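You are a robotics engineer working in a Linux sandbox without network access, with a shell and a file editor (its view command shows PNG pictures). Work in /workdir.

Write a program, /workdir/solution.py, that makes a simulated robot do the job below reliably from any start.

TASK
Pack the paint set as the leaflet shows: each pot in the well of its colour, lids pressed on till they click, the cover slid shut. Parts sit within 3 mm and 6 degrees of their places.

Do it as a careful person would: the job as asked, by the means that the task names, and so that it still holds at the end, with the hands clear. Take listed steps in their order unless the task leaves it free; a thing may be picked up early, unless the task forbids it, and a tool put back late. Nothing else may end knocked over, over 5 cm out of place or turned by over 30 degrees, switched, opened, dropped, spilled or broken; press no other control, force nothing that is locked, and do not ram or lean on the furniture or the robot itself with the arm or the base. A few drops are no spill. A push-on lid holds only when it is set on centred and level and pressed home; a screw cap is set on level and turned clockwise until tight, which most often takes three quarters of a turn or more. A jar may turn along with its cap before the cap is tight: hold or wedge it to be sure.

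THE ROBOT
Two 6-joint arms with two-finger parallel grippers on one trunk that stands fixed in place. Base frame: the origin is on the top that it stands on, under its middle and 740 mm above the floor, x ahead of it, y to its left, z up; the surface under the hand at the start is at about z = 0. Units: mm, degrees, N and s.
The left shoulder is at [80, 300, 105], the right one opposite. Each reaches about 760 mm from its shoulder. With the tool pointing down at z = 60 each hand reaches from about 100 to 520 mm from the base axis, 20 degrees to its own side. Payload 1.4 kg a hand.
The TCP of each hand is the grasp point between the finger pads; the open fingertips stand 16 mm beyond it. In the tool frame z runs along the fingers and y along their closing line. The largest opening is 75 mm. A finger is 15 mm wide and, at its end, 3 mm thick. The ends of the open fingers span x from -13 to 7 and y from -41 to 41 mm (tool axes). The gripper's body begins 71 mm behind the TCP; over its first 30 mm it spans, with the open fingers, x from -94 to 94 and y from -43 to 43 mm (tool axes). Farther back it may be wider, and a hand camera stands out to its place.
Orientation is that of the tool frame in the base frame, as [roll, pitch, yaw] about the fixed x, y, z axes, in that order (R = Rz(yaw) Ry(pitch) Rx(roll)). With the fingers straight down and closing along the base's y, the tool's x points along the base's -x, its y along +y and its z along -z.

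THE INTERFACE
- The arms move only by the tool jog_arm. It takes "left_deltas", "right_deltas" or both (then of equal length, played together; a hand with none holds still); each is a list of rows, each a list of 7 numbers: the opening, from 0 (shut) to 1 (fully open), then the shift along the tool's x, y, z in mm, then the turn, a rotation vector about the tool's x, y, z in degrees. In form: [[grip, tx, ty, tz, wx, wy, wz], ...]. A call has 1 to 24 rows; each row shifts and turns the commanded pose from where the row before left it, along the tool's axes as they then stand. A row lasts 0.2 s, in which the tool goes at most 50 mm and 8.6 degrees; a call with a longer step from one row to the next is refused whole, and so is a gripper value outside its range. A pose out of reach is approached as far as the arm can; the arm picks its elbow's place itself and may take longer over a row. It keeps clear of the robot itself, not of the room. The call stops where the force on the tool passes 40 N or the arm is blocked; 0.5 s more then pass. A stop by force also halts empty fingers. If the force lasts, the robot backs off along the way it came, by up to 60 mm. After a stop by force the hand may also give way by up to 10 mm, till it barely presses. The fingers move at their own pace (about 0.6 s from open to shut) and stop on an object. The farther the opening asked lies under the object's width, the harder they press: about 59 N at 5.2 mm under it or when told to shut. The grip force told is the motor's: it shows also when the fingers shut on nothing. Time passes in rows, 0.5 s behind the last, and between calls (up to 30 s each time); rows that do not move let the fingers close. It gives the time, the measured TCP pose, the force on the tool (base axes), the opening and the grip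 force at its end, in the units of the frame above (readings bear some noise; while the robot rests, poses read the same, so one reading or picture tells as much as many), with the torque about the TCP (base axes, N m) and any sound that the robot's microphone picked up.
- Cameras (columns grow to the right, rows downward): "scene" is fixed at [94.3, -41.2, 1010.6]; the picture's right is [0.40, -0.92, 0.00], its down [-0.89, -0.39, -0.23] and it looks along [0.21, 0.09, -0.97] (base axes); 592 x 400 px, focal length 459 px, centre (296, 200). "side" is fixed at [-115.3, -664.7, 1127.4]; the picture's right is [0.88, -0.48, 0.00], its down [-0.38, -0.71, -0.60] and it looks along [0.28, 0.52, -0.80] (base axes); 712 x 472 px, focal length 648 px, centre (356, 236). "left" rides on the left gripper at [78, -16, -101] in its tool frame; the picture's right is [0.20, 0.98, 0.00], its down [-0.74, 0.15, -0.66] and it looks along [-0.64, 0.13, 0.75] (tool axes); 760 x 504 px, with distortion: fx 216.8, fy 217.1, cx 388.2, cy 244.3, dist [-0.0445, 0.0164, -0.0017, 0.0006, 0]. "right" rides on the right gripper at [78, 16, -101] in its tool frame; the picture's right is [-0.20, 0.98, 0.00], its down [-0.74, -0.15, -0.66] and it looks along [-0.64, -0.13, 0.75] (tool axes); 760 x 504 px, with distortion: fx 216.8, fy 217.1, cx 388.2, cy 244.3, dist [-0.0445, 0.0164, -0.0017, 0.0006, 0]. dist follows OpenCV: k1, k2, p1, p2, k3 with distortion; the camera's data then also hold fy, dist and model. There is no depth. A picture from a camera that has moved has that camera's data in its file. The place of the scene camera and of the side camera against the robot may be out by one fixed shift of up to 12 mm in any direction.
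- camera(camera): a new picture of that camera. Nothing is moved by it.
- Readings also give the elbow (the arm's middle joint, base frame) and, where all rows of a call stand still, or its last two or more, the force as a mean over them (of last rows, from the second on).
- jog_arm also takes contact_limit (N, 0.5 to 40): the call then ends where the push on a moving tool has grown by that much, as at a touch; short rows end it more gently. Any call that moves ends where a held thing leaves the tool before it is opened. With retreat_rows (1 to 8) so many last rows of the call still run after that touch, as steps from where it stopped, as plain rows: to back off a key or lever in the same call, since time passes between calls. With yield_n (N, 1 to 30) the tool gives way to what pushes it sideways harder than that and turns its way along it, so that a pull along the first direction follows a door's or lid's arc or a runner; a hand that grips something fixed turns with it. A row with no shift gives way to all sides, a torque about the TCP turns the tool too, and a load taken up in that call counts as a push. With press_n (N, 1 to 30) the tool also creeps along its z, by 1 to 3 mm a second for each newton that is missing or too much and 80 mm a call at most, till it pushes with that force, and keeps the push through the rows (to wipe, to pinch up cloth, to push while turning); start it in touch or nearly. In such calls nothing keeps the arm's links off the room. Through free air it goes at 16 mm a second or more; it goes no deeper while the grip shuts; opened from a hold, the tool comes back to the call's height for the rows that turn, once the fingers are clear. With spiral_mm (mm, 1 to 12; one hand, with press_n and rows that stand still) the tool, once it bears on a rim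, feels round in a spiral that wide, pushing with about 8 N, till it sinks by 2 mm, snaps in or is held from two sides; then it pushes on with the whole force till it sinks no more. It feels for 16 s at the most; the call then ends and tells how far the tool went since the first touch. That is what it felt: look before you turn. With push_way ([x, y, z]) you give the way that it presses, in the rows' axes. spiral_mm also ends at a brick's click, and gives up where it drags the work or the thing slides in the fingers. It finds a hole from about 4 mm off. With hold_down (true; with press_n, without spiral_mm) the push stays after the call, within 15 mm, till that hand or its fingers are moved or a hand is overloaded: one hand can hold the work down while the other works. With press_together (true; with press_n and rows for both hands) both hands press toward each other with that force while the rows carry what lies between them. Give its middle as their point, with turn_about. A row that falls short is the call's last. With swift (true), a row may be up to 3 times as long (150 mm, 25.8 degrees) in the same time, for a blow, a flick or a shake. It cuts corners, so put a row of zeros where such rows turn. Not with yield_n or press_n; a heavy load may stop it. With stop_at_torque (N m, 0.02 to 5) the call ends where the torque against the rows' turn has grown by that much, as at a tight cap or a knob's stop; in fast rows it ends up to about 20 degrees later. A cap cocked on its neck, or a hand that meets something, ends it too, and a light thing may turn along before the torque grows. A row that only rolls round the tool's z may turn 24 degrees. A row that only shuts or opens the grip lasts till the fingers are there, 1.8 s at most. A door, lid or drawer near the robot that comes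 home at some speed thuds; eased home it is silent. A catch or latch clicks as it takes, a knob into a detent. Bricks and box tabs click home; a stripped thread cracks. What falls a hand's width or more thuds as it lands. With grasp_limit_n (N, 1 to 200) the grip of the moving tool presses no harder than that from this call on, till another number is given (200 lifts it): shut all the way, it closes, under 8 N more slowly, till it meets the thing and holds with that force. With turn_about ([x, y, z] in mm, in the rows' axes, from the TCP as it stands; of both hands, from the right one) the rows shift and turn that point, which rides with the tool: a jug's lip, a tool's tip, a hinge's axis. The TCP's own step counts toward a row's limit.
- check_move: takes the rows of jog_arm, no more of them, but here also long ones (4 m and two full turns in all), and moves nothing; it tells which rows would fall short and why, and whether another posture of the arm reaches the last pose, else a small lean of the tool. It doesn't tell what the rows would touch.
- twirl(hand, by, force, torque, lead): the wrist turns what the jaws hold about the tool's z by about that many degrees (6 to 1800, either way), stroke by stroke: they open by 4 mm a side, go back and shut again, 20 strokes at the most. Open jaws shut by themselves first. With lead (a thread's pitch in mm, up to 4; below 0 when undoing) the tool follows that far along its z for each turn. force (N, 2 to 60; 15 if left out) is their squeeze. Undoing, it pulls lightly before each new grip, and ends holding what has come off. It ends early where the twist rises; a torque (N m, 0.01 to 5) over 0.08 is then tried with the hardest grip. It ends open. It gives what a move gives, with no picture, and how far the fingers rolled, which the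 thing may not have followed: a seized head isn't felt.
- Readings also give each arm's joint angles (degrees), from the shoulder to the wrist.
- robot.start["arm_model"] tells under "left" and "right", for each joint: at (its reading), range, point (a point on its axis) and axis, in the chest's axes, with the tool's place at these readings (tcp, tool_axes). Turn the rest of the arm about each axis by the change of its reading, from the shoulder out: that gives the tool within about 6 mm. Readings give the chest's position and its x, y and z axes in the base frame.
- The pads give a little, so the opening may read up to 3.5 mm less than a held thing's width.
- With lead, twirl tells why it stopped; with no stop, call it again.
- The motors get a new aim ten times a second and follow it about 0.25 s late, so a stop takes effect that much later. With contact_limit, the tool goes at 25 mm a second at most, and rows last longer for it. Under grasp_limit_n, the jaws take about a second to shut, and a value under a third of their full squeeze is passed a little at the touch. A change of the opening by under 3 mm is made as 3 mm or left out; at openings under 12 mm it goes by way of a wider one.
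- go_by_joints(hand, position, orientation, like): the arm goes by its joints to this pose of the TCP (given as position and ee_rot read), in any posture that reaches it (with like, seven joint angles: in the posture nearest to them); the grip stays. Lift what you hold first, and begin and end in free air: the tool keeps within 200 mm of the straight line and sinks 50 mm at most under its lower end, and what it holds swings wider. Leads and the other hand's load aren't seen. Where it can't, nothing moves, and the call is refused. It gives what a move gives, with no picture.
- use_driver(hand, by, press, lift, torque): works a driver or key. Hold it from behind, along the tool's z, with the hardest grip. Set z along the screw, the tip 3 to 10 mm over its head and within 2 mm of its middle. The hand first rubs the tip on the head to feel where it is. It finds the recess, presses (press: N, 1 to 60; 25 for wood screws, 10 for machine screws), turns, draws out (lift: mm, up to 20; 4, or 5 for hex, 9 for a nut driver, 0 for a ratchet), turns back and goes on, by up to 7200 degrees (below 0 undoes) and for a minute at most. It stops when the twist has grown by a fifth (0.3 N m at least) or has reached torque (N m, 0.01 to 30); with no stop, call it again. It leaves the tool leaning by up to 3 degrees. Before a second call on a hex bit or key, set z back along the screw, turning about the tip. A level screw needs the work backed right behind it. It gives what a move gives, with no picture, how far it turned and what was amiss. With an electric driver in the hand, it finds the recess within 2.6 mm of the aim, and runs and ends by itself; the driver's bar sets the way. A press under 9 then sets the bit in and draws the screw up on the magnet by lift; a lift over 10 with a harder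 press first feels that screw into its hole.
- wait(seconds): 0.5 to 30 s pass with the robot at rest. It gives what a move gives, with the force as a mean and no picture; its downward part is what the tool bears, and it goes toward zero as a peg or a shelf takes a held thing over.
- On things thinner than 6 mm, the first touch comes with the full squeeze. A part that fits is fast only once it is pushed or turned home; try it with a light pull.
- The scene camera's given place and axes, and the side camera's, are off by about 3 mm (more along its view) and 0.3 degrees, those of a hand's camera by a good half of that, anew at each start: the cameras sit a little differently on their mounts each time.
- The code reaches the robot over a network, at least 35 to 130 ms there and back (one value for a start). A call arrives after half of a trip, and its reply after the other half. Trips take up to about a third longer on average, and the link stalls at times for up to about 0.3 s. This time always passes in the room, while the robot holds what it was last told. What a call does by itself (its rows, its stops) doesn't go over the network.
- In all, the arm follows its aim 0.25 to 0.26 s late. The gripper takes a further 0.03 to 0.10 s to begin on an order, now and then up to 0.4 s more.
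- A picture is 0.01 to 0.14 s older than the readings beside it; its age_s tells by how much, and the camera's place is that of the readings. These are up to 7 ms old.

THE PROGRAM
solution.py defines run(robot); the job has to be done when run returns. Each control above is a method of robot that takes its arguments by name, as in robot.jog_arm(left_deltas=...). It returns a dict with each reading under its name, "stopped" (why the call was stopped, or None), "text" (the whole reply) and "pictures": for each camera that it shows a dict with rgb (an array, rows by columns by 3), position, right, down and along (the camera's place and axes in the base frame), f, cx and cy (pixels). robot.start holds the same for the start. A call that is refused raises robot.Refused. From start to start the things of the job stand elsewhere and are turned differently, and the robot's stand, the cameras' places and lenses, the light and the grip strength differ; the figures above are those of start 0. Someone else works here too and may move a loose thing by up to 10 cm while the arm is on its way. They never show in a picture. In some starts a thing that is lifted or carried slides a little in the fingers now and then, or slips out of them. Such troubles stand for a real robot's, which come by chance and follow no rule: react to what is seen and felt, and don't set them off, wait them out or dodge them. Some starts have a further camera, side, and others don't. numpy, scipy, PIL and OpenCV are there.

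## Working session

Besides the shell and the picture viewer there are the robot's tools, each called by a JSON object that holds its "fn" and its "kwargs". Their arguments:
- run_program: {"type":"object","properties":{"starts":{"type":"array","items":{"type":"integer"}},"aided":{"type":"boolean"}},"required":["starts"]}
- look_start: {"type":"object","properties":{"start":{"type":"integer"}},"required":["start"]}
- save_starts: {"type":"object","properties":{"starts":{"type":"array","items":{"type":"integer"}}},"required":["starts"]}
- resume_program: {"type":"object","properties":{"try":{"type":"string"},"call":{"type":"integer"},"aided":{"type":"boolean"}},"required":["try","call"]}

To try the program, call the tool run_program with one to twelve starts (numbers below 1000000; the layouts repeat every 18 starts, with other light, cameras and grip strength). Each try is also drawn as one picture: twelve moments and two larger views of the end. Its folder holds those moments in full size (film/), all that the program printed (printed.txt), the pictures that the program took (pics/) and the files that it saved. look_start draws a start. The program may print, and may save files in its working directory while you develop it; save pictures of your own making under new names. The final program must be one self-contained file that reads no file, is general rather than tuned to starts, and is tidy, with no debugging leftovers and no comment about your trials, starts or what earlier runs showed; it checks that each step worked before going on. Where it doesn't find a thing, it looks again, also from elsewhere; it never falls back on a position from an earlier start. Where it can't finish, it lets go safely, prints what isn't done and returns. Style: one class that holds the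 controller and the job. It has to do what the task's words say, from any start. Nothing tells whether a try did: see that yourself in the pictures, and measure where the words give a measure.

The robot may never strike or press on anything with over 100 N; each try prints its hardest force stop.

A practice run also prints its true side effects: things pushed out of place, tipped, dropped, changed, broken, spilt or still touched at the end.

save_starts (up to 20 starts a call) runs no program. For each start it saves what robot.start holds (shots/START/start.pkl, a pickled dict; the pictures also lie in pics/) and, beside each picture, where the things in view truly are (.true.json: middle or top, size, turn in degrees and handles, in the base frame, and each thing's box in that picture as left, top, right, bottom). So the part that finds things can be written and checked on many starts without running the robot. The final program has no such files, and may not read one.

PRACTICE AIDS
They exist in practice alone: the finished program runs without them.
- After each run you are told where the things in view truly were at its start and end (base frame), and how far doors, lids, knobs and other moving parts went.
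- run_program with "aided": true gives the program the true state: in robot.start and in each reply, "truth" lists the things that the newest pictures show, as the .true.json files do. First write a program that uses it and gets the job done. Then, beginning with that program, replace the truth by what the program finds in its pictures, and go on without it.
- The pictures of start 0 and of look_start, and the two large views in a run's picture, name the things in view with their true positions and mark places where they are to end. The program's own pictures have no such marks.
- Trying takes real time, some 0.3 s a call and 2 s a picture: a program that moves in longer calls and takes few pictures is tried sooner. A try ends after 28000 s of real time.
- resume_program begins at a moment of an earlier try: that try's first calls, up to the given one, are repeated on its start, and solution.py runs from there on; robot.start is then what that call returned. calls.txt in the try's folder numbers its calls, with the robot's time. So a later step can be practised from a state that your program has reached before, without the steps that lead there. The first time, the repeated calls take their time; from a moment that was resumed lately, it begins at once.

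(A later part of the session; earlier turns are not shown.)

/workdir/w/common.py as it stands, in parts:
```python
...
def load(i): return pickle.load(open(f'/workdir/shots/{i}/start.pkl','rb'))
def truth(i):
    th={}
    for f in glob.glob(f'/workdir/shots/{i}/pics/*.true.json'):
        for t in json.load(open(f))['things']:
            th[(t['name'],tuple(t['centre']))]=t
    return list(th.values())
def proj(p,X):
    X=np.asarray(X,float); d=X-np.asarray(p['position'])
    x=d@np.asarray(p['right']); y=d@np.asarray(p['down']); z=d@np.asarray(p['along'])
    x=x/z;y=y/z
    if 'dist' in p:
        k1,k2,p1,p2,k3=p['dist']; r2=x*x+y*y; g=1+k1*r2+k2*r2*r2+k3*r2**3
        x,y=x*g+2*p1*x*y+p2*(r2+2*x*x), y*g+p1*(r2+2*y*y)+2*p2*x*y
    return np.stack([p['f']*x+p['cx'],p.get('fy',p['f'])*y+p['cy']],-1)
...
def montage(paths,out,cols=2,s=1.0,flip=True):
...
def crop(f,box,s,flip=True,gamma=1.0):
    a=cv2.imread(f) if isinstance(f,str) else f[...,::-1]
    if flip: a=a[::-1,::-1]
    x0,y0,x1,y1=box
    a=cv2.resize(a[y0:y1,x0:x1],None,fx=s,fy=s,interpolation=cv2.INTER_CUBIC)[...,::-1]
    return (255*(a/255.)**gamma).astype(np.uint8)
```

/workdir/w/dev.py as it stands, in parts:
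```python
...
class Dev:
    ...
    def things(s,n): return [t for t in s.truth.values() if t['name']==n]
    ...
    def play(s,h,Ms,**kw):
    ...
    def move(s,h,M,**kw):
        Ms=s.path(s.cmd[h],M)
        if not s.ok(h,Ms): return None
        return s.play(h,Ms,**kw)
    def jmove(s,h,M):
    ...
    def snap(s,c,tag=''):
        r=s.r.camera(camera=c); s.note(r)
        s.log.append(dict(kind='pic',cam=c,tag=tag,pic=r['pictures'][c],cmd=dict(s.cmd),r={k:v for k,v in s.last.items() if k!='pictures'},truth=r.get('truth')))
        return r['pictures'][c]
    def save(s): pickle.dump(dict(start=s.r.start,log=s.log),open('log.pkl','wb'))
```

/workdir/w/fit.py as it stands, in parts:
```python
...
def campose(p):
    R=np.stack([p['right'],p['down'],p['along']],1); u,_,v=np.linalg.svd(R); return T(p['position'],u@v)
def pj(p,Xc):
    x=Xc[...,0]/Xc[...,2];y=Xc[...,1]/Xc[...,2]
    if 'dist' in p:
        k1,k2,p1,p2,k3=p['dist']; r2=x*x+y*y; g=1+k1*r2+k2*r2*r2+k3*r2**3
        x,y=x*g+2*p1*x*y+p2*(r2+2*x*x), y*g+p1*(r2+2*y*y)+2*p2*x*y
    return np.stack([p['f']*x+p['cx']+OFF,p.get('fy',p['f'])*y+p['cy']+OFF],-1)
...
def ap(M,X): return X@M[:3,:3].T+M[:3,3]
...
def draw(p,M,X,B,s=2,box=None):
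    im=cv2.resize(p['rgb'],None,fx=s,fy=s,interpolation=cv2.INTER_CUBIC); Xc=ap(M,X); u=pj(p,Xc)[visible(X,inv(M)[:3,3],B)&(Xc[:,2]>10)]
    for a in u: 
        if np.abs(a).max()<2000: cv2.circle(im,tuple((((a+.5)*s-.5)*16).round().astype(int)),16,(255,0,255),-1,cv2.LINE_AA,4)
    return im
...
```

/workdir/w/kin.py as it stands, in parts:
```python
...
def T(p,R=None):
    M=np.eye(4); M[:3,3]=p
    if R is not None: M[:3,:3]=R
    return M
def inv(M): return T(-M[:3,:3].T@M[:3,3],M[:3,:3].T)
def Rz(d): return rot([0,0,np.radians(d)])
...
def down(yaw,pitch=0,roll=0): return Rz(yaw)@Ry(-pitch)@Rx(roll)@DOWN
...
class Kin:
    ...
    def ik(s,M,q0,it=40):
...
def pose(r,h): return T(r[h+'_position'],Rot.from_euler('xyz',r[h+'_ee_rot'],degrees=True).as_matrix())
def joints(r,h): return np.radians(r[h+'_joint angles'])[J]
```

```bash
cd /workdir; cat $(ls -d runs/*start12 | tail -1)/printed.txt | cut -c1-170
```

```text
arr 1.2 [400.5, -200.4, 85.9] lag [ 0.45  0.86  0.2  -0.2   0.75 -0.15] F [1.0, 0.1, 1.6] [0.01, 0.09, 0.0] None
wait 2.8 [400.1, -200.0, 85.0] lag [ 0.32  0.62  0.31 -0.36  0.63 -0.18] F [-2.2, -1.7, 0.2] [0.07, 0.05, -0.04] None
wait 4.4 [400.1, -200.0, 85.0] lag [ 0.32  0.62  0.31 -0.36  0.63 -0.18] F [-2.3, -1.3, 0.3] [0.05, -0.01, -0.03] None
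wait 6.0 [400.1, -200.0, 84.9] lag [ 0.31  0.62  0.29 -0.34  0.63 -0.09] F [-2.4, -1.0, 0.0] [0.09, 0.01, -0.04] None
step2-1 6.8 [400.4, -199.6, 84.7] lag [ 0.27  0.64  0.46 -0.43  0.64 -0.13] F [0.3, 0.5, 1.2] [0.04, 0.1, -0.02] None
step2-1 7.7 [400.3, -199.5, 84.6] lag [ 0.25  0.67  0.62 -0.62  0.64 -0.15] F [-0.8, 0.2, -0.1] [0.09, 0.07, -0.07] None
step2-1 8.5 [400.8, -199.6, 83.8] lag [ 0.29  0.57  0.81 -0.71  0.64 -0.11] F [-0.3, -0.7, 1.4] [0.04, 0.08, -0.05] None
step2-1 9.3 [400.7, -199.6, 83.8] lag [ 0.24  0.61  0.97 -0.91  0.54 -0.16] F [0.4, -0.6, 2.0] [0.06, 0.05, -0.02] None
step2-1 10.1 [400.8, -200.0, 82.0] lag [ 0.3   0.61  0.79 -0.73  0.54 -0.1 ] F [2.5, 0.5, 2.9] [0.03, 0.09, -0.05] None
step2-1 10.9 [400.7, -199.4, 81.9] lag [ 0.21  0.61  0.99 -0.94  0.54 -0.19] F [-0.4, 1.0, 1.6] [0.02, 0.05, -0.02] None
step2-1 11.7 [400.7, -199.4, 80.8] lag [ 0.21  0.62  0.96 -0.91  0.54 -0.19] F [0.3, -0.9, 2.2] [0.09, 0.08, -0.01] None
step01 12.5 [400.6, -199.5, 79.0] lag [ 0.22  0.54  0.62 -0.79  0.62 -0.18] F [-0.8, -0.7, 1.0] [0.05, 0.05, -0.03] None
step01 13.3 [400.6, -199.4, 79.0] lag [ 0.16  0.76  0.29 -0.68  0.62 -0.24] F [-1.4, -0.4, 1.0] [0.02, 0.06, -0.02] None
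step01 14.1 [400.7, -200.0, 76.5] lag [ 0.2   0.56 -0.04 -0.54  0.6  -0.2 ] F [-3.4, -0.7, -0.1] [0.08, 0.1, -0.01] None
step01 15.0 [400.9, -199.7, 75.6] lag [ 0.12  0.6  -0.34 -0.4   0.59 -0.28] F [-4.2, -0.9, -0.7] [0.05, 0.04, -0.03] None
step01 15.8 [402.6, -199.2, 75.3] lag [ 0.08  0.5  -0.24 -0.29  0.6  -0.32] F [-4.5, -1.7, -1.8] [0.05, 0.0, -0.01] None
step01 16.6 [403.4, -198.9, 75.2] lag [ 0.04  0.53 -0.3  -0.26  0.6  -0.36] F [-5.8, -1.5, -1.8] [0.06, 0.03, -0.06] None
step01 17.4 [403.9, -199.2, 75.0] lag [ 0.06  0.66 -0.55 -0.14  0.6  -0.34] F [-4.9, -0.9, -1.5] [0.07, 0.01, -0.01] None
step11 18.3 [403.9, -198.8, 75.0] lag [ 0.14  0.7  -0.62 -0.12  0.6  -0.26] F [-4.5, -1.9, -0.7] [0.07, -0.01, -0.05] None
step11 19.1 [403.9, -198.6, 75.0] lag [ 0.25  0.76 -0.7  -0.09  0.6  -0.15] F [-3.9, -2.1, 0.5] [0.02, 0.01, -0.02] None
step11 19.9 [403.7, -198.2, 74.8] lag [ 0.31  0.84 -0.88  0.    0.6   0.01] F [-4.3, -1.2, -1.6] [0.06, 0.01, -0.01] None
step11 20.7 [405.4, -196.4, 75.8] lag [ 0.22  0.73 -0.42 -0.03  0.51  0.02] F [-5.4, -2.3, -2.0] [0.03, -0.02, 0.01] None
step11 21.5 [405.4, -196.0, 75.6] lag [ 0.29  0.77 -0.53  0.04  0.52  0.19] F [-4.4, -1.3, -1.4] [0.07, 0.05, 0.05] None
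step11 22.4 [405.1, -194.9, 75.5] lag [ 0.25  0.83 -0.65  0.09  0.51  0.25] F [-3.6, -1.7, -1.4] [0.04, 0.0, 0.02] None
step11 23.2 [404.9, -194.5, 75.8] lag [ 0.31  0.92 -0.73  0.08  0.51  0.41] F [-5.1, -2.2, -1.1] [0.05, -0.03, 0.08] None
step1-1 24.0 [405.0, -194.5, 75.8] lag [ 0.18  0.83 -0.58  0.03  0.51  0.28] F [-3.8, -1.5, 0.1] [0.07, 0.03, 0.06] None
step1-1 24.8 [405.2, -194.8, 75.8] lag [ 0.1   0.83 -0.57  0.11  0.52  0.2 ] F [-2.2, -0.8, 0.2] [0.06, 0.02, 0.05] None
step1-1 25.6 [405.4, -195.3, 75.7] lag [ 0.05  0.75 -0.46  0.09  0.52  0.05] F [-1.8, -1.1, 0.5] [0.04, 0.03, 0.04] None
step1-1 26.4 [405.6, -195.6, 75.6] lag [-0.03  0.65 -0.34  0.06  0.52 -0.03] F [-0.9, -0.1, 0.7] [0.05, 0.03, -0.02] None
step1-1 27.2 [406.0, -196.1, 75.4] lag [-0.07  0.52 -0.18  0.03  0.52 -0.17] F [-1.7, 0.8, 0.6] [0.05, 0.03, -0.04] None
step1-1 28.0 [406.0, -196.2, 75.5] lag [-0.2   0.46 -0.07 -0.02  0.52 -0.3 ] F [-0.9, 1.3, 0.7] [0.05, 0.05, -0.05] None
step1-1 28.8 [405.9, -196.2, 75.4] lag [-0.34  0.41 -0.02 -0.02  0.52 -0.44] F [-1.0, -0.6, 0.4] [0.05, 0.04, -0.03] None
arr 29.6 [399.1, -198.0, 70.5] lag [-0.08 -1.17  0.54 -0.5   0.54 -0.18] F [5.4, 1.7, 0.6] [0.05, 0.09, -0.01] None
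dith 33.1 [400.6, -199.1, 75.2] lag [-0.07  0.    0.07  0.12  0.11  0.13] F [2.5, 1.2, 1.0] [0.01, 0.05, -0.03] None
   err [0.6 0.9 0.2]
arr 34.1 [411.5, -185.6, 76.6] lag [ 0.26  0.21  0.12  0.16  0.09 -0.44] F [-9.5, -4.5, -3.0] [0.1, -0.08, 0.0] None
dith 37.5 [410.2, -184.7, 74.3] lag [-0.04 -0.08 -0.04  0.12 -0.    0.06] F [1.0, 0.2, -0.8] [0.0, -0.04, -0.01] None
   err [ 0.2  0.3 -0.7]
arr 38.5 [399.9, -199.4, 73.3] lag [-0.13 -1.11  0.54 -0.43  0.04  0.37] F [6.0, 1.4, 0.4] [0.0, 0.02, 0.05] None
Traceback (most recent call last):
  File "solution.py", line 120, in run
    d.play(h,Ms); show('dith'); print('   err',pose(d.last,h)[:3,3]-A[:3,3])
    ~~~~~~^^^^^^
  File "solution.py", line 76, in play
    s.last=s.r.jog_arm(**{h+'_deltas':rows},**kw); s.cmd[h]=A
           ~~~~~~~~~~~^^^^^^^^^^^^^^^^^^^^^^^^^^^
Refused: row 3 steps farther than a row can; nothing moved
```

```bash
cd /workdir/w
cat > f9.py <<'E'
from fit import *
ims=[]
for st,h in((3,'right'),(15,'right'),(15,'left')):
    S=load(st); p=S['pictures'][h]; M=inv(campose(p))@pose(S,h); y=-37.5 if h=='right' else 37.5
    s=5; u,v=np.meshgrid(np.arange(-80,20,1/s),np.arange(-80,30,1/s)); X=np.stack([u,0*u+y,v],-1)
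    q=pj(p,ap(M,X)).astype(np.float32); im=cv2.remap(p['rgb'],q[...,0],q[...,1],cv2.INTER_CUBIC); im=(255*(im/255.)**.55).astype(np.uint8)
    for k in range(-80,30,10):
        for j in range(-80,20,10): cv2.circle(im,((j+80)*s,(k+80)*s),2,(255,0,255) if j and k else (0,255,0),-1)
    ims.append(im)
montage(ims,'m.png',3,flip=False)
E
python3 f9.py
```

```text
(no output)
```

View /workdir/w/m.png

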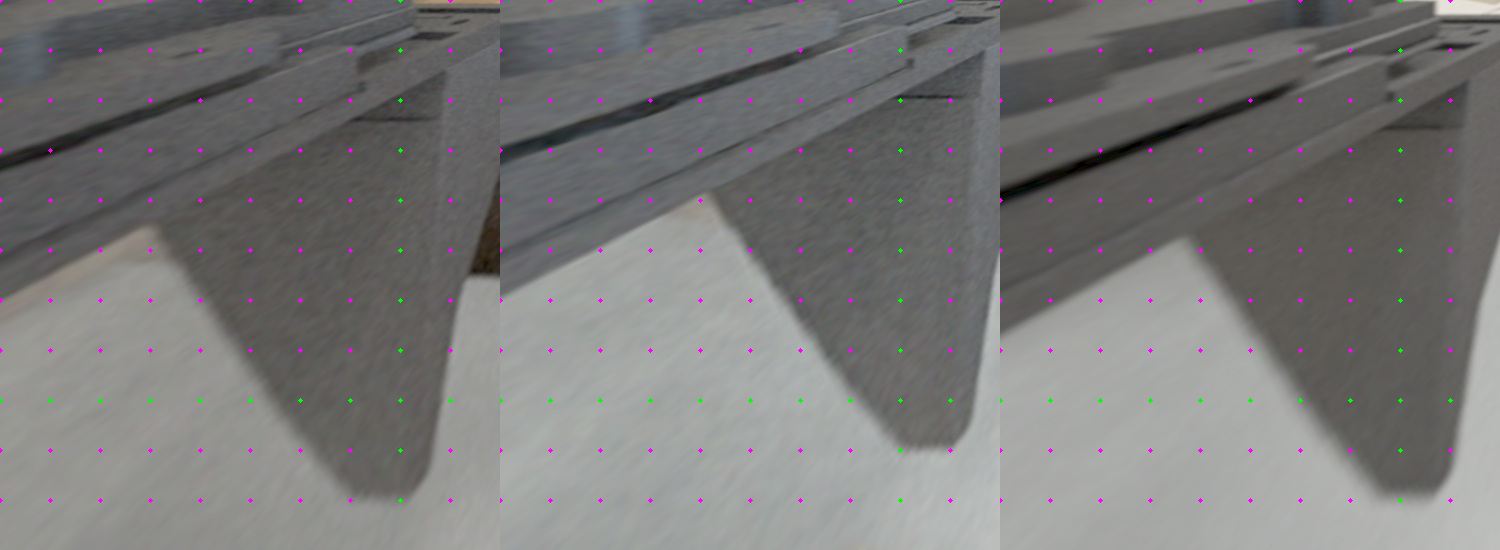

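```bash
cd /workdir/w; cat > exp4.py <<'E'
def run(robot):
    np.set_printoptions(suppress=True,linewidth=200,precision=2)
    d=Dev(robot)
    for h in('left','right'):
        y=300 if h=='left' else -300
        d.jmove(h,T([150,y*.6,120],down(0,-5)))
        for g in(1,.66,.33,0):
            d.g[h]=g; d.play(h,[d.cmd[h]]*4); d.snap(h,'fing')
        d.g[h]=1; d.jmove(h,T([250,y,130],down(0,10)))
    d.save()
    c=d.things('paint case')[0]
    if abs(c['yaw']+12)>3: return
    h='left'; k=d.k[h]
    def q(): return k.ik(pose(d.last,h),joints(d.last,h))[0]
    def qc(): return k.ik(d.cmd[h],q())[0]
    def show(t): print(t,round(d.last['clock'],1),d.last[h+'_position'],d.last[h+'_ee_rot'],'lag',np.degrees(qc()-q()),'F',d.last[h+'_force'],d.last['stopped'],d.last[h+'_grip_width'])
    W=T([*c['centre'][:2],0],Rz(c['yaw']))
    G=W@T([0,-61,55],down(0)); d.g[h]=.6
    d.jmove(h,T([0,0,45])@G); d.move(h,G); d.g[h]=0; d.play(h,[G]*5); show('grip')
    d.move(h,T([0,0,45])@G); show('up'); d.snap(h); d.snap('side')
    G2=T([300,0,0],Rz(-90))@T([0,-61,55],down(0))
    d.jmove(h,T([0,0,45])@G2); d.move(h,T([0,0,-5])@G2); show('down'); d.g[h]=.4; d.play(h,[d.cmd[h]]*4); d.move(h,T([0,0,45])@G2)
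    d.g[h]=0
    A=T([430,200,60],down(-15)); d.jmove(h,T([0,0,40])@A); d.move(h,A); A=T([0,0,-35])@A; d.move(h,A); show('arr')
    for i in range(10):
        A=T([0,0,-5])@A; d.play(h,[A]); show('down %.0f'%A[2,3])
    d.move(h,T([430,200,40],down(-15))); show('up')
    def jog(t,rows,**kw):
        d.last=robot.jog_arm(left_deltas=rows,**kw); print([l for l in d.last['text'].split('\n') if not l.startswith(('left_','right_','chest','clock','left joints'))]); show(t)
    jog('contact',[[0,0,0,40,0,0,0]],contact_limit=5)
    jog('still',[[0,0,0,0,0,0,0]]*3)
    jog('press',[[0,0,0,0,0,0,0]]*20,press_n=20)
    jog('still',[[0,0,0,0,0,0,0]]*3)
    jog('back',[[0,0,0,-40,0,0,0]])
    d.snap('scene'); d.save()
E
cat kin.py dev.py exp4.py > ../solution.py
```

```text
(no output)
```

{"fn": "run_program", "kwargs": {"starts": [3,5,9,15], "aided": true}}

```text
start 3: the program ran to its end; ended at 53 s after 48 calls; force stops 0; side effects: none; picture: runs/006_start3/film.png
truly, at the start (base frame, mm): paint case middle [353.0, 33.0, 26.0], turned -12.0 degrees; long divider middle [300.0, 312.0, 14.0], turned 0.0 degrees; short divider middle [300.0, 277.0, 14.0], turned 0.0 degrees; short divider middle [300.0, 242.0, 14.0], turned 0.0 degrees; short divider middle [300.0, 207.0, 14.0], turned 0.0 degrees; paint pot middle [205.0, -143.0, 16.0], turned -36.0 degrees; paint pot middle [550.0, -218.0, 16.0], turned 151.0 degrees; paint pot middle [202.0, -70.0, 16.0], turned 116.0 degrees; paint pot middle [93.0, -64.0, 16.0], turned -150.0 degrees; chunky brush middle [147.0, 190.0, 6.0], turned -109.0 degrees; sliding cover middle [271.0, -346.0, 10.0], turned -3.0 degrees; pot lid middle [244.0, -198.0, 6.0], turned 82.0 degrees; pot lid middle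 [397.0, -121.0, 6.0], turned 144.0 degrees; pot lid middle [327.0, -139.0, 6.0], turned -156.0 degrees; pot lid middle [420.0, -197.0, 6.0], turned 144.0 degrees; umbrella piece middle [363.0, -506.0, 141.0], turned -70.0 degrees
truly, at the end (base frame, mm): paint case middle [360.0, 9.0, 26.0], turned -8.0 degrees; long divider middle [300.0, 312.0, 14.0], turned 0.0 degrees; short divider middle [300.0, 277.0, 14.0], turned 0.0 degrees; short divider middle [300.0, 242.0, 14.0], turned 0.0 degrees; short divider middle [300.0, 207.0, 14.0], turned 0.0 degrees; paint pot middle [205.0, -143.0, 16.0], turned -36.0 degrees; paint pot middle [550.0, -218.0, 16.0], turned 151.0 degrees; paint pot middle [202.0, -70.0, 16.0], turned 116.0 degrees; paint pot middle [93.0, -64.0, 16.0], turned -150.0 degrees; chunky brush middle [147.0, 190.0, 6.0], turned -109.0 degrees; sliding cover middle [271.0, -346.0, 10.0], turned -3.0 degrees; pot lid middle [244.0, -198.0, 6.0], turned 82.0 degrees; pot lid middle [397.0, -121.0, 6.0], turned 144.0 degrees; pot lid middle [327.0, -139.0, 6.0], turned -156.0 degrees; pot lid middle [420.0, -197.0, 6.0], turned 144.0 degrees; large raindrop piece middle [247.0, -505.0, 141.0], turned -105.0 degrees
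1 -0.1   0.67 -0.7  -0.4  -0.49] F [1.9, -3.4, 2.2] None 0.0
arr 35.2 [430.0, 200.8, 31.9] [179.7, 0.6, 164.7] lag [-0.04  0.98  0.09 -0.47 -0.3   0.26] F [-0.9, -0.2, 1.6] None 0.0
down 20 36.0 [430.9, 201.2, 27.9] [179.7, 0.7, 164.7] lag [ 0.04  0.97  0.35 -0.63 -0.3   0.34] F [0.7, -1.1, 1.6] None 0.0
down 15 36.8 [430.6, 200.9, 22.1] [179.7, 0.6, 164.7] lag [-0.01  0.91  0.26 -0.57 -0.3   0.29] F [-0.1, 0.0, 1.6] None 0.0
down 10 37.5 [430.8, 200.9, 17.8] [179.7, 0.7, 164.7] lag [-0.    1.02  0.25 -0.57 -0.3   0.3 ] F [-0.2, -0.8, 2.4] None 0.0
down 5 38.3 [431.1, 200.6, 16.4] [179.7, 0.8, 164.7] lag [-0.03  1.27  0.71 -1.17 -0.3   0.27] F [1.5, -0.3, 5.7] None 0.0
down 0 39.1 [431.1, 200.6, 16.3] [179.7, 0.8, 164.7] lag [-0.03  1.58  1.33 -2.12 -0.3   0.27] F [2.5, -1.2, 7.7] None 0.0
down -5 39.9 [431.0, 200.6, 16.1] [179.7, 0.8, 164.7] lag [-0.03  1.93  1.88 -3.02 -0.3   0.27] F [4.7, -2.1, 11.2] None 0.0
down -10 40.7 [431.0, 200.6, 15.9] [179.7, 0.8, 164.7] lag [-0.03  2.28  2.45 -3.92 -0.3   0.27] F [6.5, -1.3, 13.6] None 0.0
down -15 41.5 [431.0, 200.6, 15.6] [179.7, 1.0, 164.8] lag [-0.02  2.83  2.67 -4.5  -0.3   0.18] F [6.3, -1.2, 16.3] None 0.0
down -20 42.2 [430.9, 200.6, 15.5] [179.7, 1.2, 164.8] lag [-0.03  3.44  2.86 -5.1  -0.3   0.17] F [4.9, -2.1, 17.9] None 0.0
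down -25 43.0 [430.8, 200.5, 15.3] [179.7, 1.4, 164.8] lag [-0.04  4.05  3.02 -5.67 -0.3   0.16] F [4.7, -1.7, 19.3] None 0.0
up 44.0 [428.0, 201.5, 36.4] [179.7, -0.3, 164.8] lag [-0.01  0.11 -1.07  0.65 -0.3   0.19] F [-1.7, 1.0, -2.3] None 0.0
["stopped in row 1 (left hand): the force on the tool changed by as much as was asked; the commanded pose now lies on the row's line, as far along as the tool got"]
contact 45.0 [428.8, 200.9, 36.1] [179.7, -0.1, 164.7] lag [-0.07  0.09 -1.06  0.87 -0.3   0.23] F [0.2, 0.2, 0.4] stopped in row 1 (left hand): the force on the tool changed by as much as was asked; the commanded pose now lies on the row's line, as far along as the tool got 0.0
[]
still 46.2 [428.8, 200.9, 36.1] [179.8, -0.1, 164.7] lag [-0.03  0.09 -1.06  0.87 -0.2   0.27] F [-3.6, 0.2, -0.6] None 0.0
[]
press 50.8 [430.2, 200.0, 15.3] [179.8, 1.2, 164.7] lag [-0.1   0.04 -5.58  6.74 -0.2   0.2 ] F [4.1, -0.9, 19.8] None 0.0
[]
still 52.0 [430.4, 200.5, 15.4] [179.8, 1.2, 164.8] lag [-0.02  0.03 -5.54  6.71 -0.2   0.18] F [3.9, -1.1, 18.6] None 0.0
[]
back 52.9 [425.7, 201.8, 17.8] [179.8, 0.0, 164.8] lag [-0.02  0.08 -5.26  5.19 -0.2   0.18] F [-5.9, 2.1, -0.5] None 0.0

start 5: the program ran to its end; ended at 21 s after 20 calls; force stops 0; side effects: none; picture: runs/006_start5/film.png
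truly, at the start (base frame, mm): paint case middle [392.0, -42.0, 26.0], turned 7.0 degrees; long divider middle [300.0, 212.0, 14.0], turned 0.0 degrees; short divider middle [300.0, 177.0, 14.0], turned 0.0 degrees; short divider middle [300.0, 142.0, 14.0], turned 0.0 degrees; short divider middle [300.0, 107.0, 14.0], turned 0.0 degrees; paint pot middle [230.0, -191.0, 16.0], turned 133.0 degrees; paint pot middle [411.0, -167.0, 16.0], turned 44.0 degrees; paint pot middle [307.0, -171.0, 16.0], turned -164.0 degrees; paint pot middle [303.0, -263.0, 16.0], turned 172.0 degrees; chunky brush middle [126.0, -43.0, 6.0], turned -123.0 degrees; sliding cover middle [310.0, -429.0, 10.0], turned -7.0 degrees; pot lid middle [240.0, -1.0, 6.0], turned -15.0 degrees; pot lid middle [403.0, 80.0, 6.0], turned -8.0 degrees; pot lid middle [182.0, -257.0, 6.0], turned 34.0 degrees; pot lid middle [464.0, -284.0, 6.0], turned -27.0 degrees; roof plate middle [325.0, 405.0, 15.0], turned -90.0 degrees
truly, at the end (base frame, mm): paint case middle [392.0, -42.0, 26.0], turned 7.0 degrees; long divider middle [300.0, 212.0, 14.0], turned 0.0 degrees; short divider middle [300.0, 177.0, 14.0], turned 0.0 degrees; short divider middle [300.0, 142.0, 14.0], turned 0.0 degrees; short divider middle [300.0, 107.0, 14.0], turned 0.0 degrees; paint pot middle [230.0, -191.0, 16.0], turned 133.0 degrees; paint pot middle [411.0, -167.0, 16.0], turned 44.0 degrees; paint pot middle [307.0, -171.0, 16.0], turned -164.0 degrees; paint pot middle [303.0, -263.0, 16.0], turned 172.0 degrees; chunky brush middle [126.0, -43.0, 6.0], turned -123.0 degrees; sliding cover middle [310.0, -429.0, 10.0], turned -7.0 degrees; pot lid middle [240.0, -1.0, 6.0], turned -15.0 degrees; pot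 lid middle [403.0, 80.0, 6.0], turned -8.0 degrees; pot lid middle [182.0, -257.0, 6.0], turned 34.0 degrees; pot lid middle [464.0, -284.0, 6.0], turned -27.0 degrees; umbrella knob middle [205.0, 380.0, 18.0], turned -90.0 degrees

start 9: the program ran to its end; ended at 20 s after 20 calls; force stops 0; side effects: none; picture: runs/006_start9/film.png
truly, at the start (base frame, mm): paint case middle [293.0, -87.0, 26.0], turned -91.0 degrees; long divider middle [300.0, 212.0, 14.0], turned 0.0 degrees; short divider middle [300.0, 177.0, 14.0], turned 0.0 degrees; short divider middle [300.0, 142.0, 14.0], turned 0.0 degrees; short divider middle [300.0, 107.0, 14.0], turned 0.0 degrees; paint pot middle [111.0, -25.0, 16.0], turned 14.0 degrees; paint pot middle [324.0, -258.0, 16.0], turned 109.0 degrees; paint pot middle [397.0, -219.0, 16.0], turned -114.0 degrees; paint pot middle [153.0, 44.0, 16.0], turned 166.0 degrees; chunky brush middle [449.0, 78.0, 6.0], turned -76.0 degrees; sliding cover middle [243.0, -443.0, 10.0], turned -177.0 degrees; pot lid middle [409.0, -120.0, 6.0], turned -149.0 degrees; pot lid middle [58.0, -153.0, 6.0], turned 119.0 degrees; pot lid middle [455.0, -291.0, 6.0], turned -112.0 degrees; pot lid middle [134.0, -124.0, 6.0], turned -34.0 degrees; roof plate middle [325.0, 405.0, 15.0], turned -90.0 degrees
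truly, at the end (base frame, mm): paint case middle [293.0, -87.0, 26.0], turned -91.0 degrees; long divider middle [300.0, 212.0, 14.0], turned 0.0 degrees; short divider middle [300.0, 177.0, 14.0], turned 0.0 degrees; short divider middle [300.0, 142.0, 14.0], turned 0.0 degrees; short divider middle [300.0, 107.0, 14.0], turned 0.0 degrees; paint pot middle [111.0, -25.0, 16.0], turned 14.0 degrees; paint pot middle [324.0, -258.0, 16.0], turned 109.0 degrees; paint pot middle [397.0, -219.0, 16.0], turned -114.0 degrees; paint pot middle [153.0, 44.0, 16.0], turned 166.0 degrees; chunky brush middle [449.0, 78.0, 6.0], turned -76.0 degrees; sliding cover middle [243.0, -443.0, 10.0], turned -177.0 degrees; pot lid middle [409.0, -120.0, 6.0], turned -149.0 degrees; pot lid middle [58.0, -153.0, 6.0], turned 119.0 degrees; pot lid middle [455.0, -291.0, 6.0], turned -112.0 degrees; pot lid middle [134.0, -124.0, 6.0], turned -34.0 degrees; umbrella knob middle [205.0, 380.0, 18.0], turned -90.0 degrees

start 15: the program ran to its end; ended at 20 s after 20 calls; force stops 0; side effects: none; picture: runs/006_start15/film.png
truly, at the start (base frame, mm): paint case middle [369.0, 61.0, 26.0], turned -179.0 degrees; long divider middle [300.0, 312.0, 14.0], turned 0.0 degrees; short divider middle [300.0, 277.0, 14.0], turned 0.0 degrees; short divider middle [300.0, 242.0, 14.0], turned 0.0 degrees; short divider middle [300.0, 207.0, 14.0], turned 0.0 degrees; paint pot middle [188.0, -103.0, 16.0], turned 41.0 degrees; paint pot middle [406.0, -110.0, 16.0], turned 101.0 degrees; paint pot middle [225.0, -162.0, 16.0], turned -31.0 degrees; paint pot middle [231.0, -40.0, 16.0], turned 172.0 degrees; chunky brush middle [96.0, -105.0, 6.0],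 turned -108.0 degrees; sliding cover middle [376.0, -296.0, 10.0], turned -4.0 degrees; pot lid middle [154.0, 145.0, 6.0], turned -61.0 degrees; pot lid middle [223.0, -221.0, 6.0], turned 135.0 degrees; pot lid middle [462.0, -117.0, 6.0], turned -118.0 degrees; pot lid middle [286.0, -173.0, 6.0], turned 24.0 degrees; umbrella piece middle [363.0, -506.0, 141.0], turned -70.0 degrees
truly, at the end (base frame, mm): paint case middle [369.0, 61.0, 26.0], turned -179.0 degrees; long divider middle [300.0, 312.0, 14.0], turned 0.0 degrees; short divider middle [300.0, 277.0, 14.0], turned 0.0 degrees; short divider middle [300.0, 242.0, 14.0], turned 0.0 degrees; short divider middle [300.0, 207.0, 14.0], turned 0.0 degrees; paint pot middle [188.0, -103.0, 16.0], turned 41.0 degrees; paint pot middle [406.0, -110.0, 16.0], turned 101.0 degrees; paint pot middle [225.0, -162.0, 16.0], turned -31.0 degrees; paint pot middle [231.0, -40.0, 16.0], turned 172.0 degrees; chunky brush middle [96.0, -105.0, 6.0], turned -108.0 degrees; sliding cover middle [376.0, -296.0, 10.0], turned -4.0 degrees; pot lid middle [154.0, 145.0, 6.0], turned -61.0 degrees; pot lid middle [223.0, -221.0, 6.0], turned 135.0 degrees; pot lid middle [462.0, -117.0, 6.0], turned -118.0 degrees; pot lid middle [286.0, -173.0, 6.0], turned 24.0 degrees; large raindrop piece middle [247.0, -505.0, 141.0], turned -105.0 degrees
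```

```bash
cd /workdir; head -6 runs/006_start3/printed.txt | cut -c1-200; cd w; python3 - <<'E'
from fit import *
L=pickle.load(open('/workdir/runs/006_start9/log.pkl','rb'))
P=[e for e in L['log'] if e['kind']=='pic']
print([(e['cam'],e['r'][e['cam']+'_grip_width']) for e in P])
montage([crop(e['pic']['rgb'],(200,100,560,320),2,gamma=.6) for e in (P[0],P[3],P[4],P[6])],'m.png',2,flip=False)
E
```

```text
grip 24.7 [339.9, -20.1, 61.3] [179.1, 0.0, 167.8] lag [ 0.24  0.84 -0.06 -1.28 -0.75  0.44] F [-3.1, 3.5, -1.0] None 0.0
up 24.7 [339.9, -20.1, 61.3] [179.1, 0.0, 167.8] lag [ 0.24  0.84 -0.06 -1.28 -0.75  0.44] F [-3.1, 3.5, -1.0] None 0.0
down 28.5 [240.4, 0.6, 52.5] [179.7, -0.3, 90.6] lag [ 0.11 -0.1   0.67 -0.7  -0.4  -0.49] F [1.9, -3.4, 2.2] None 0.0
arr 35.2 [430.0, 200.8, 31.9] [179.7, 0.6, 164.7] lag [-0.04  0.98  0.09 -0.47 -0.3   0.26] F [-0.9, -0.2, 1.6] None 0.0
down 20 36.0 [430.9, 201.2, 27.9] [179.7, 0.7, 164.7] lag [ 0.04  0.97  0.35 -0.63 -0.3   0.34] F [0.7, -1.1, 1.6] None 0.0
down 15 36.8 [430.6, 200.9, 22.1] [179.7, 0.6, 164.7] lag [-0.01  0.91  0.26 -0.57 -0.3   0.29] F [-0.1, 0.0, 1.6] None 0.0
[('left', 75.1), ('left', 50.0), ('left', 25.2), ('left', 0.0), ('right', 75.1), ('right', 50.0), ('right', 25.2), ('right', 0.0)]
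```

View /workdir/w/m.png

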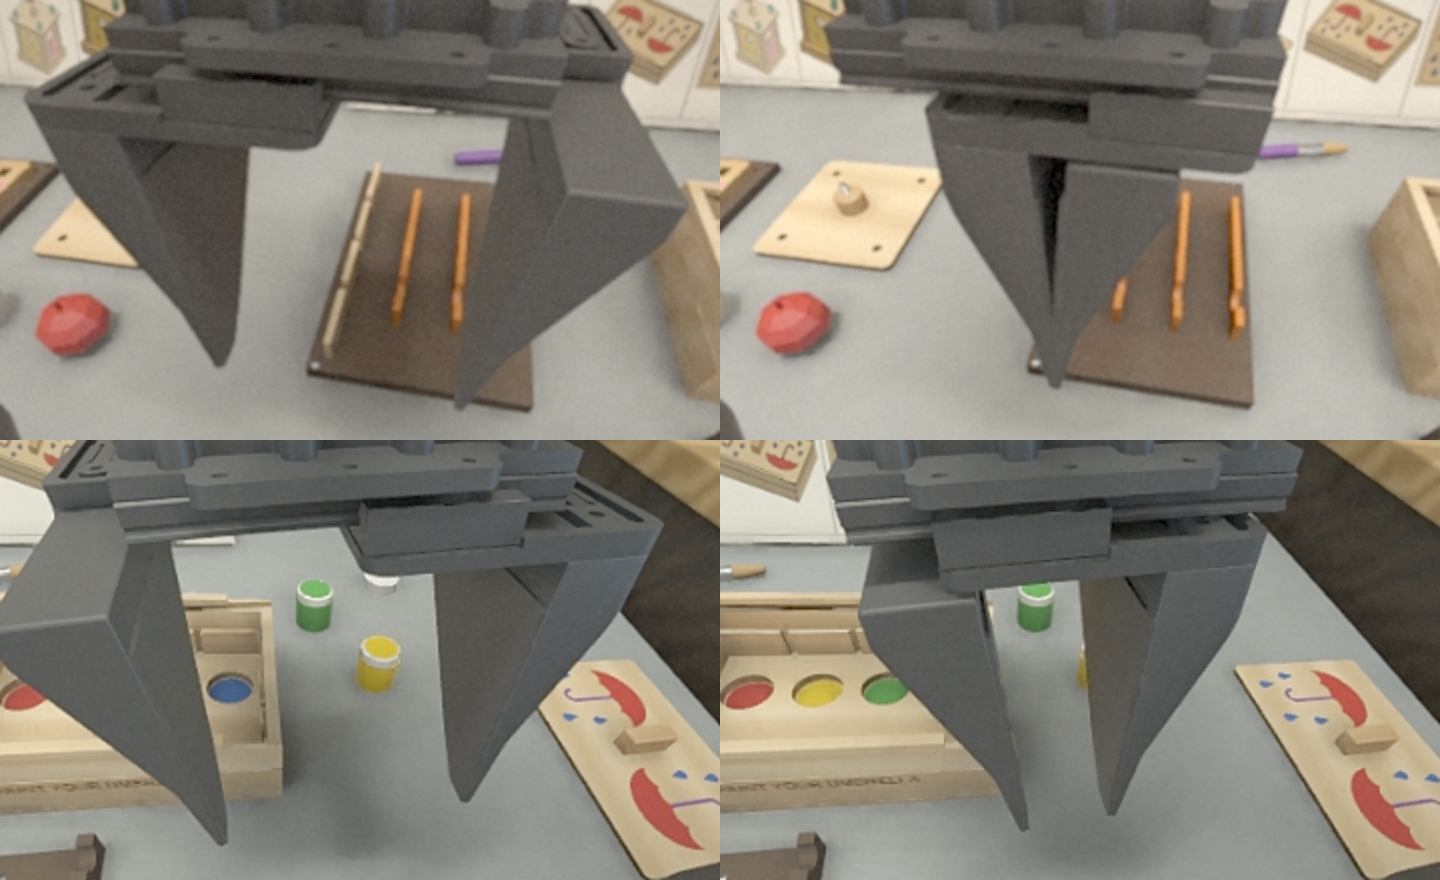

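```bash
cd /workdir/w; cat > f10.py <<'E'
from fit import *
import warnings; warnings.simplefilter('ignore')
np.set_printoptions(suppress=True,linewidth=200,precision=2)
G=[]
for st in (3,5,9,15):
    L=pickle.load(open(f'/workdir/runs/006_start{st}/log.pkl','rb'))
    for h in('left','right'):
        G.append((h,[(e['pic'],inv(campose(e['pic']))@pose(e['r'],h),e['r'][h+'_grip_width']) for e in L['log'] if e['kind']=='pic' and e['cam']==h and e['tag']=='fing']))
for st in range(18):
    if st in(3,5,9,15): continue
    S=load(st)
    for h in('left','right'): G.append((h,[(S['pictures'][h],inv(campose(S['pictures'][h]))@pose(S,h),S[h+'_grip_width'])]))
# params per finger (near, far): xi0 xi1 xo0 xo1 t0 t1 zt
P=np.array([-9,-36,7,7,3,16,16., -9,-36,7,7,3,16,16.])
def fmodel(P,h,w):
    X=[];D=[];Sg=[];t=np.linspace(0,1,14)[:,None]; side=-1 if h=='left' else 1
    for f,s in((0,side),(1,-side)):
        xi0,xi1,xo0,xo1,t0,t1,zt=P[7*f:7*f+7]
        segs=[((xo0,s*(w/2+t0),12),(xo1,s*(w/2+t1),-22),s)]
        if w>45 or (f==1 and w>20): segs.append(((xi0,s*w/2,12),(xi1,s*w/2,-22),-s))
        for a,b,sg in segs:
            a=np.array(a,float);b=np.array(b,float); X.append(a+t*(b-a)); D.append(np.tile((b-a)/np.linalg.norm(b-a),(14,1))); Sg+=[sg]*14
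    return np.vstack(X),np.vstack(D),np.array(Sg)
def fsearch(p,M,X,D,Sg,R):
    u=pj(p,ap(M,X)); t=pj(p,ap(M,X+.5*D))-u; t/=np.linalg.norm(t,axis=1)[:,None]; n=np.c_[-t[:,1],t[:,0]]; n*=(np.sign(n[:,0])*Sg)[:,None]
    s=np.arange(-R-1,R+1.01,.5); g=cv2.GaussianBlur(p['rgb'].astype(np.float32).mean(2),(0,0),.7)
    q=(u[:,None]+s[None,:,None]*n[:,None]).astype(np.float32); prof=cv2.remap(g,q[...,0],q[...,1],cv2.INTER_CUBIC)
    g=prof[:,2:]-prof[:,:-2]; s=s[1:-1]; k=(np.minimum(g[:,1:-1],30+.01*g[:,1:-1])*np.exp(-.5*(s[1:-1]/R)**2)).argmax(1)+1; i=np.arange(len(X)); a,b,c=g[i,k-1],g[i,k],g[i,k+1]
    off=s[k]+np.clip(.25*(a-c)/(a-2*b+c-1e-9),-.5,.5)
    return b>5,u+off[:,None]*n,n
E=np.zeros((len(G),3))
for R in (10,7,5,4,3,2,2):
    obs=[[fsearch(p,M@T(E[i]),*fmodel(P,h,w),R) for p,M,w in g] for i,(h,g) in enumerate(G)]
    def f(x):
        P=x[:14];E=x[14:].reshape(-1,3); out=[]
        for i,(h,g) in enumerate(G):
            for (p,M,w),(ok,q,n) in zip(g,obs[i]): out.append(((pj(p,ap(M@T(E[i]),fmodel(P,h,w)[0]))-q)*n).sum(1)[ok])
        return np.r_[np.concatenate(out),E.ravel()*.1,E.mean(0)*10,(P[6::7]-16)]
    r=least_squares(f,np.r_[P,E.ravel()],loss='cauchy',f_scale=max(.3,R/6),max_nfev=6); P=r.x[:14];E=r.x[14:].reshape(-1,3)
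    print(R,P,np.median(np.abs(r.fun)).round(2),E.std(0))
print(E[:12].T)
ims=[]
for i,j in((0,0),(0,2),(5,0),(11,0)):
    h,g=G[i];p,M,w=g[j]; ims.append(draw(p,M@T(E[i]),fmodel(P,h,w)[0],np.zeros((1,2,3)),4)[4*190:4*300,4*290:4*480])
montage(ims,'m.png',2)
E
python3 f10.py
```

```text
10 [ -8.47 -33.33   7.04   4.72   1.53  11.8   16.    -7.71 -33.37   6.3    5.18   1.21  13.94  16.  ] 0.72 [1.31 1.25 0.58]
7 [-11.08 -30.19   7.76   8.02   1.58   9.28  16.    -7.76 -33.18   7.78   7.9    0.88   8.76  16.  ] 0.35 [1.45 1.26 1.82]
5 [-10.96 -30.29   7.72   7.45   1.9    9.24  16.    -7.79 -33.29   8.25   7.67   1.09   8.9   16.  ] 0.26 [1.45 1.25 1.9 ]
4 [-10.84 -30.22   7.82   7.17   1.89   9.34  16.    -7.8  -33.31   8.37   7.29   0.97   9.24  16.  ] 0.25 [1.45 1.25 1.88]
3 [-10.84 -30.15   7.95   6.52   1.85   9.64  16.    -7.84 -33.33   8.46   7.07   0.88   9.43  16.  ] 0.24 [1.45 1.25 1.87]
2 [-11.02 -30.27   8.06   6.1    1.79   9.8   16.    -7.82 -33.27   8.68   6.63   0.72   9.8   16.  ] 0.23 [1.45 1.25 1.87]
2 [-11.04 -30.21   7.94   6.14   1.83   9.85  16.    -7.83 -33.3    8.7    6.62   0.66   9.83  16.  ] 0.23 [1.45 1.24 1.87]
[[-0.29  0.13 -0.48  1.37 -0.91 -1.2   2.47  2.92  0.13 -2.31 -0.3   0.95]
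 [-1.29  2.48 -0.85  0.1   0.31 -1.19 -1.23 -1.19 -1.44 -0.04 -0.51  1.21]
 [ 0.39 -1.38  1.01 -2.32  3.04 -0.9   1.83 -2.55 -0.63  0.34 -2.01 -1.44]]
```

View /workdir/w/m.png

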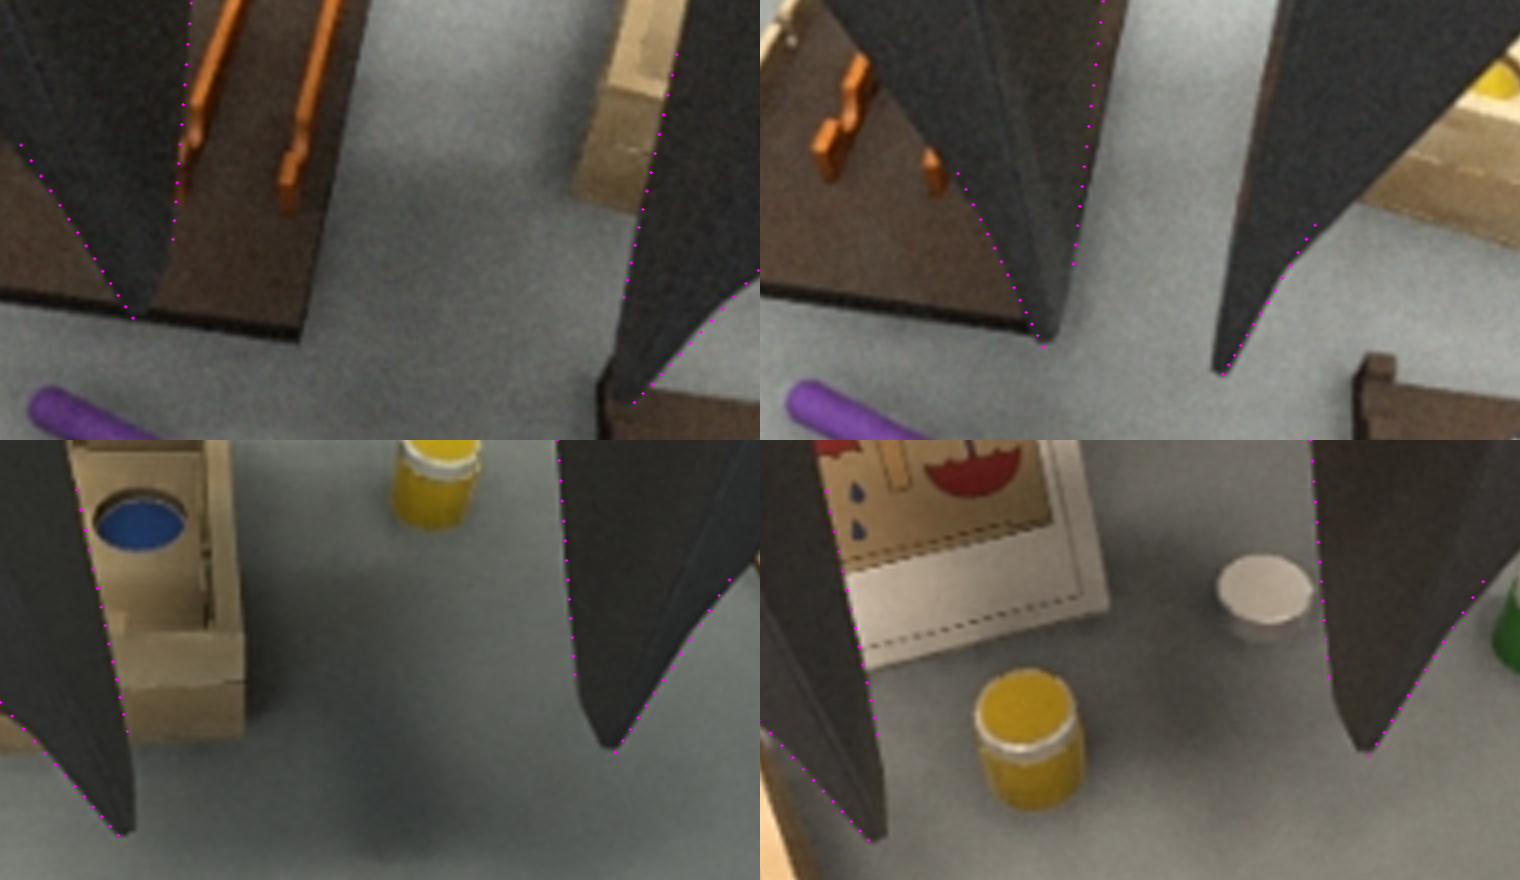

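```bash
cd /workdir/w; cat > g1.py <<'E'
from common import *
ims=[];tops=[]
for st in range(18):
    S=load(st); yl=[t for t in truth(st) if t['name']=='long divider'][0]['centre'][1]
    for c in('scene','side'):
        p=S['pictures'][c]; s=1.
        u,v=np.meshgrid(np.arange(1500)/s,np.arange(900)/s); X=np.stack([750-v,yl+600-u,0*u],-1); q=proj(p,X).astype(np.float32)
        im=cv2.remap(p['rgb'],q[...,0],q[...,1],cv2.INTER_LINEAR).astype(np.float32); h,w=p['rgb'].shape[:2]
        im[(q[...,0]<0)|(q[...,0]>w-1)|(q[...,1]<0)|(q[...,1]>h-1)]=np.nan; ims.append(im.astype(np.float16))
    print(st,S['pictures']['scene']['position'],S['pictures']['scene']['f'],S['pictures']['side']['position'],S['pictures']['side']['f'])
m=np.nan_to_num(np.nanmedian(np.array(ims[::1])[:,::2,::2].astype(np.float32),0)).astype(np.uint8); m=cv2.resize(m,None,fx=2,fy=2)
for x in range(-100,800,100): cv2.putText(m,str(x),(0,750-x),0,.5,(255,0,255),1)
for y in range(-900,600,100):
    cv2.putText(m,str(y),(600-y,14),0,.5,(255,0,255),1)
    for x in range(-100,800,100): cv2.circle(m,(600-y,750-x),2,(255,0,255),-1)
save('m.png',m)
E
python3 -W ignore g1.py
```

```text
0 [  94.3  -41.2 1010.6] 459.0 [-115.3 -664.7 1127.4] 648.4
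1 [  31.1 -129.4 1079.2] 548.2 [-192.5  347.9  799.9] 648.4
2 [  17.6  160.9 1075.2] 548.7 [-477.1  655.4  967.4] 648.4
3 [-18.4  73.1 998.9] 352.6 [-538.1  835.  1288. ] 648.4
4 [  11.4  -88.6 1066. ] 353.7 [-218.9 -756.9 1126.3] 648.4
5 [  42.6 -138.3 1090.3] 408.2 [-174.3  425.3  838.7] 648.4
6 [  48.7  -71.8 1159.4] 471.3 [-213.5  426.9  794.7] 648.4
7 [  60.9 -363.  1172.9] 519.6 [  346.1 -1214.1  1166.4] 648.4
8 [  85.6   25.  1089.5] 549.5 [-262.1  535.5 1150.6] 648.4
9 [  35.1 -109.7 1030.5] 549.5 [-246.3  521.5 1103.6] 648.4
10 [  52.7  228.4 1035.9] 540.9 [ 333.6 -893.1  646.7] 523.4
11 [ 209.7  265.9 1368.8] 549.5 [-51.7 483.5 760.5] 648.4
12 [ -83.1   77.9 1007.9] 426.0 [-459.8  750.6  860.9] 648.4
13 [ -61.2  -23.7 1009.4] 531.1 [-422.2 -977.7 1355. ] 648.4
14 [ 356.9 -247.1 1565. ] 549.5 [-259.5  456.1  850.3] 648.4
15 [-152.1  -90.9 1025. ] 404.2 [-255.6  581.2  696.7] 648.4
16 [ 239.1   20.1 1055.1] 374.0 [ -82.5  527.  1173.1] 648.4
17 [ -30.7  -47.7 1177.6] 462.0 [459.8 426.4 917.3] 648.4
```

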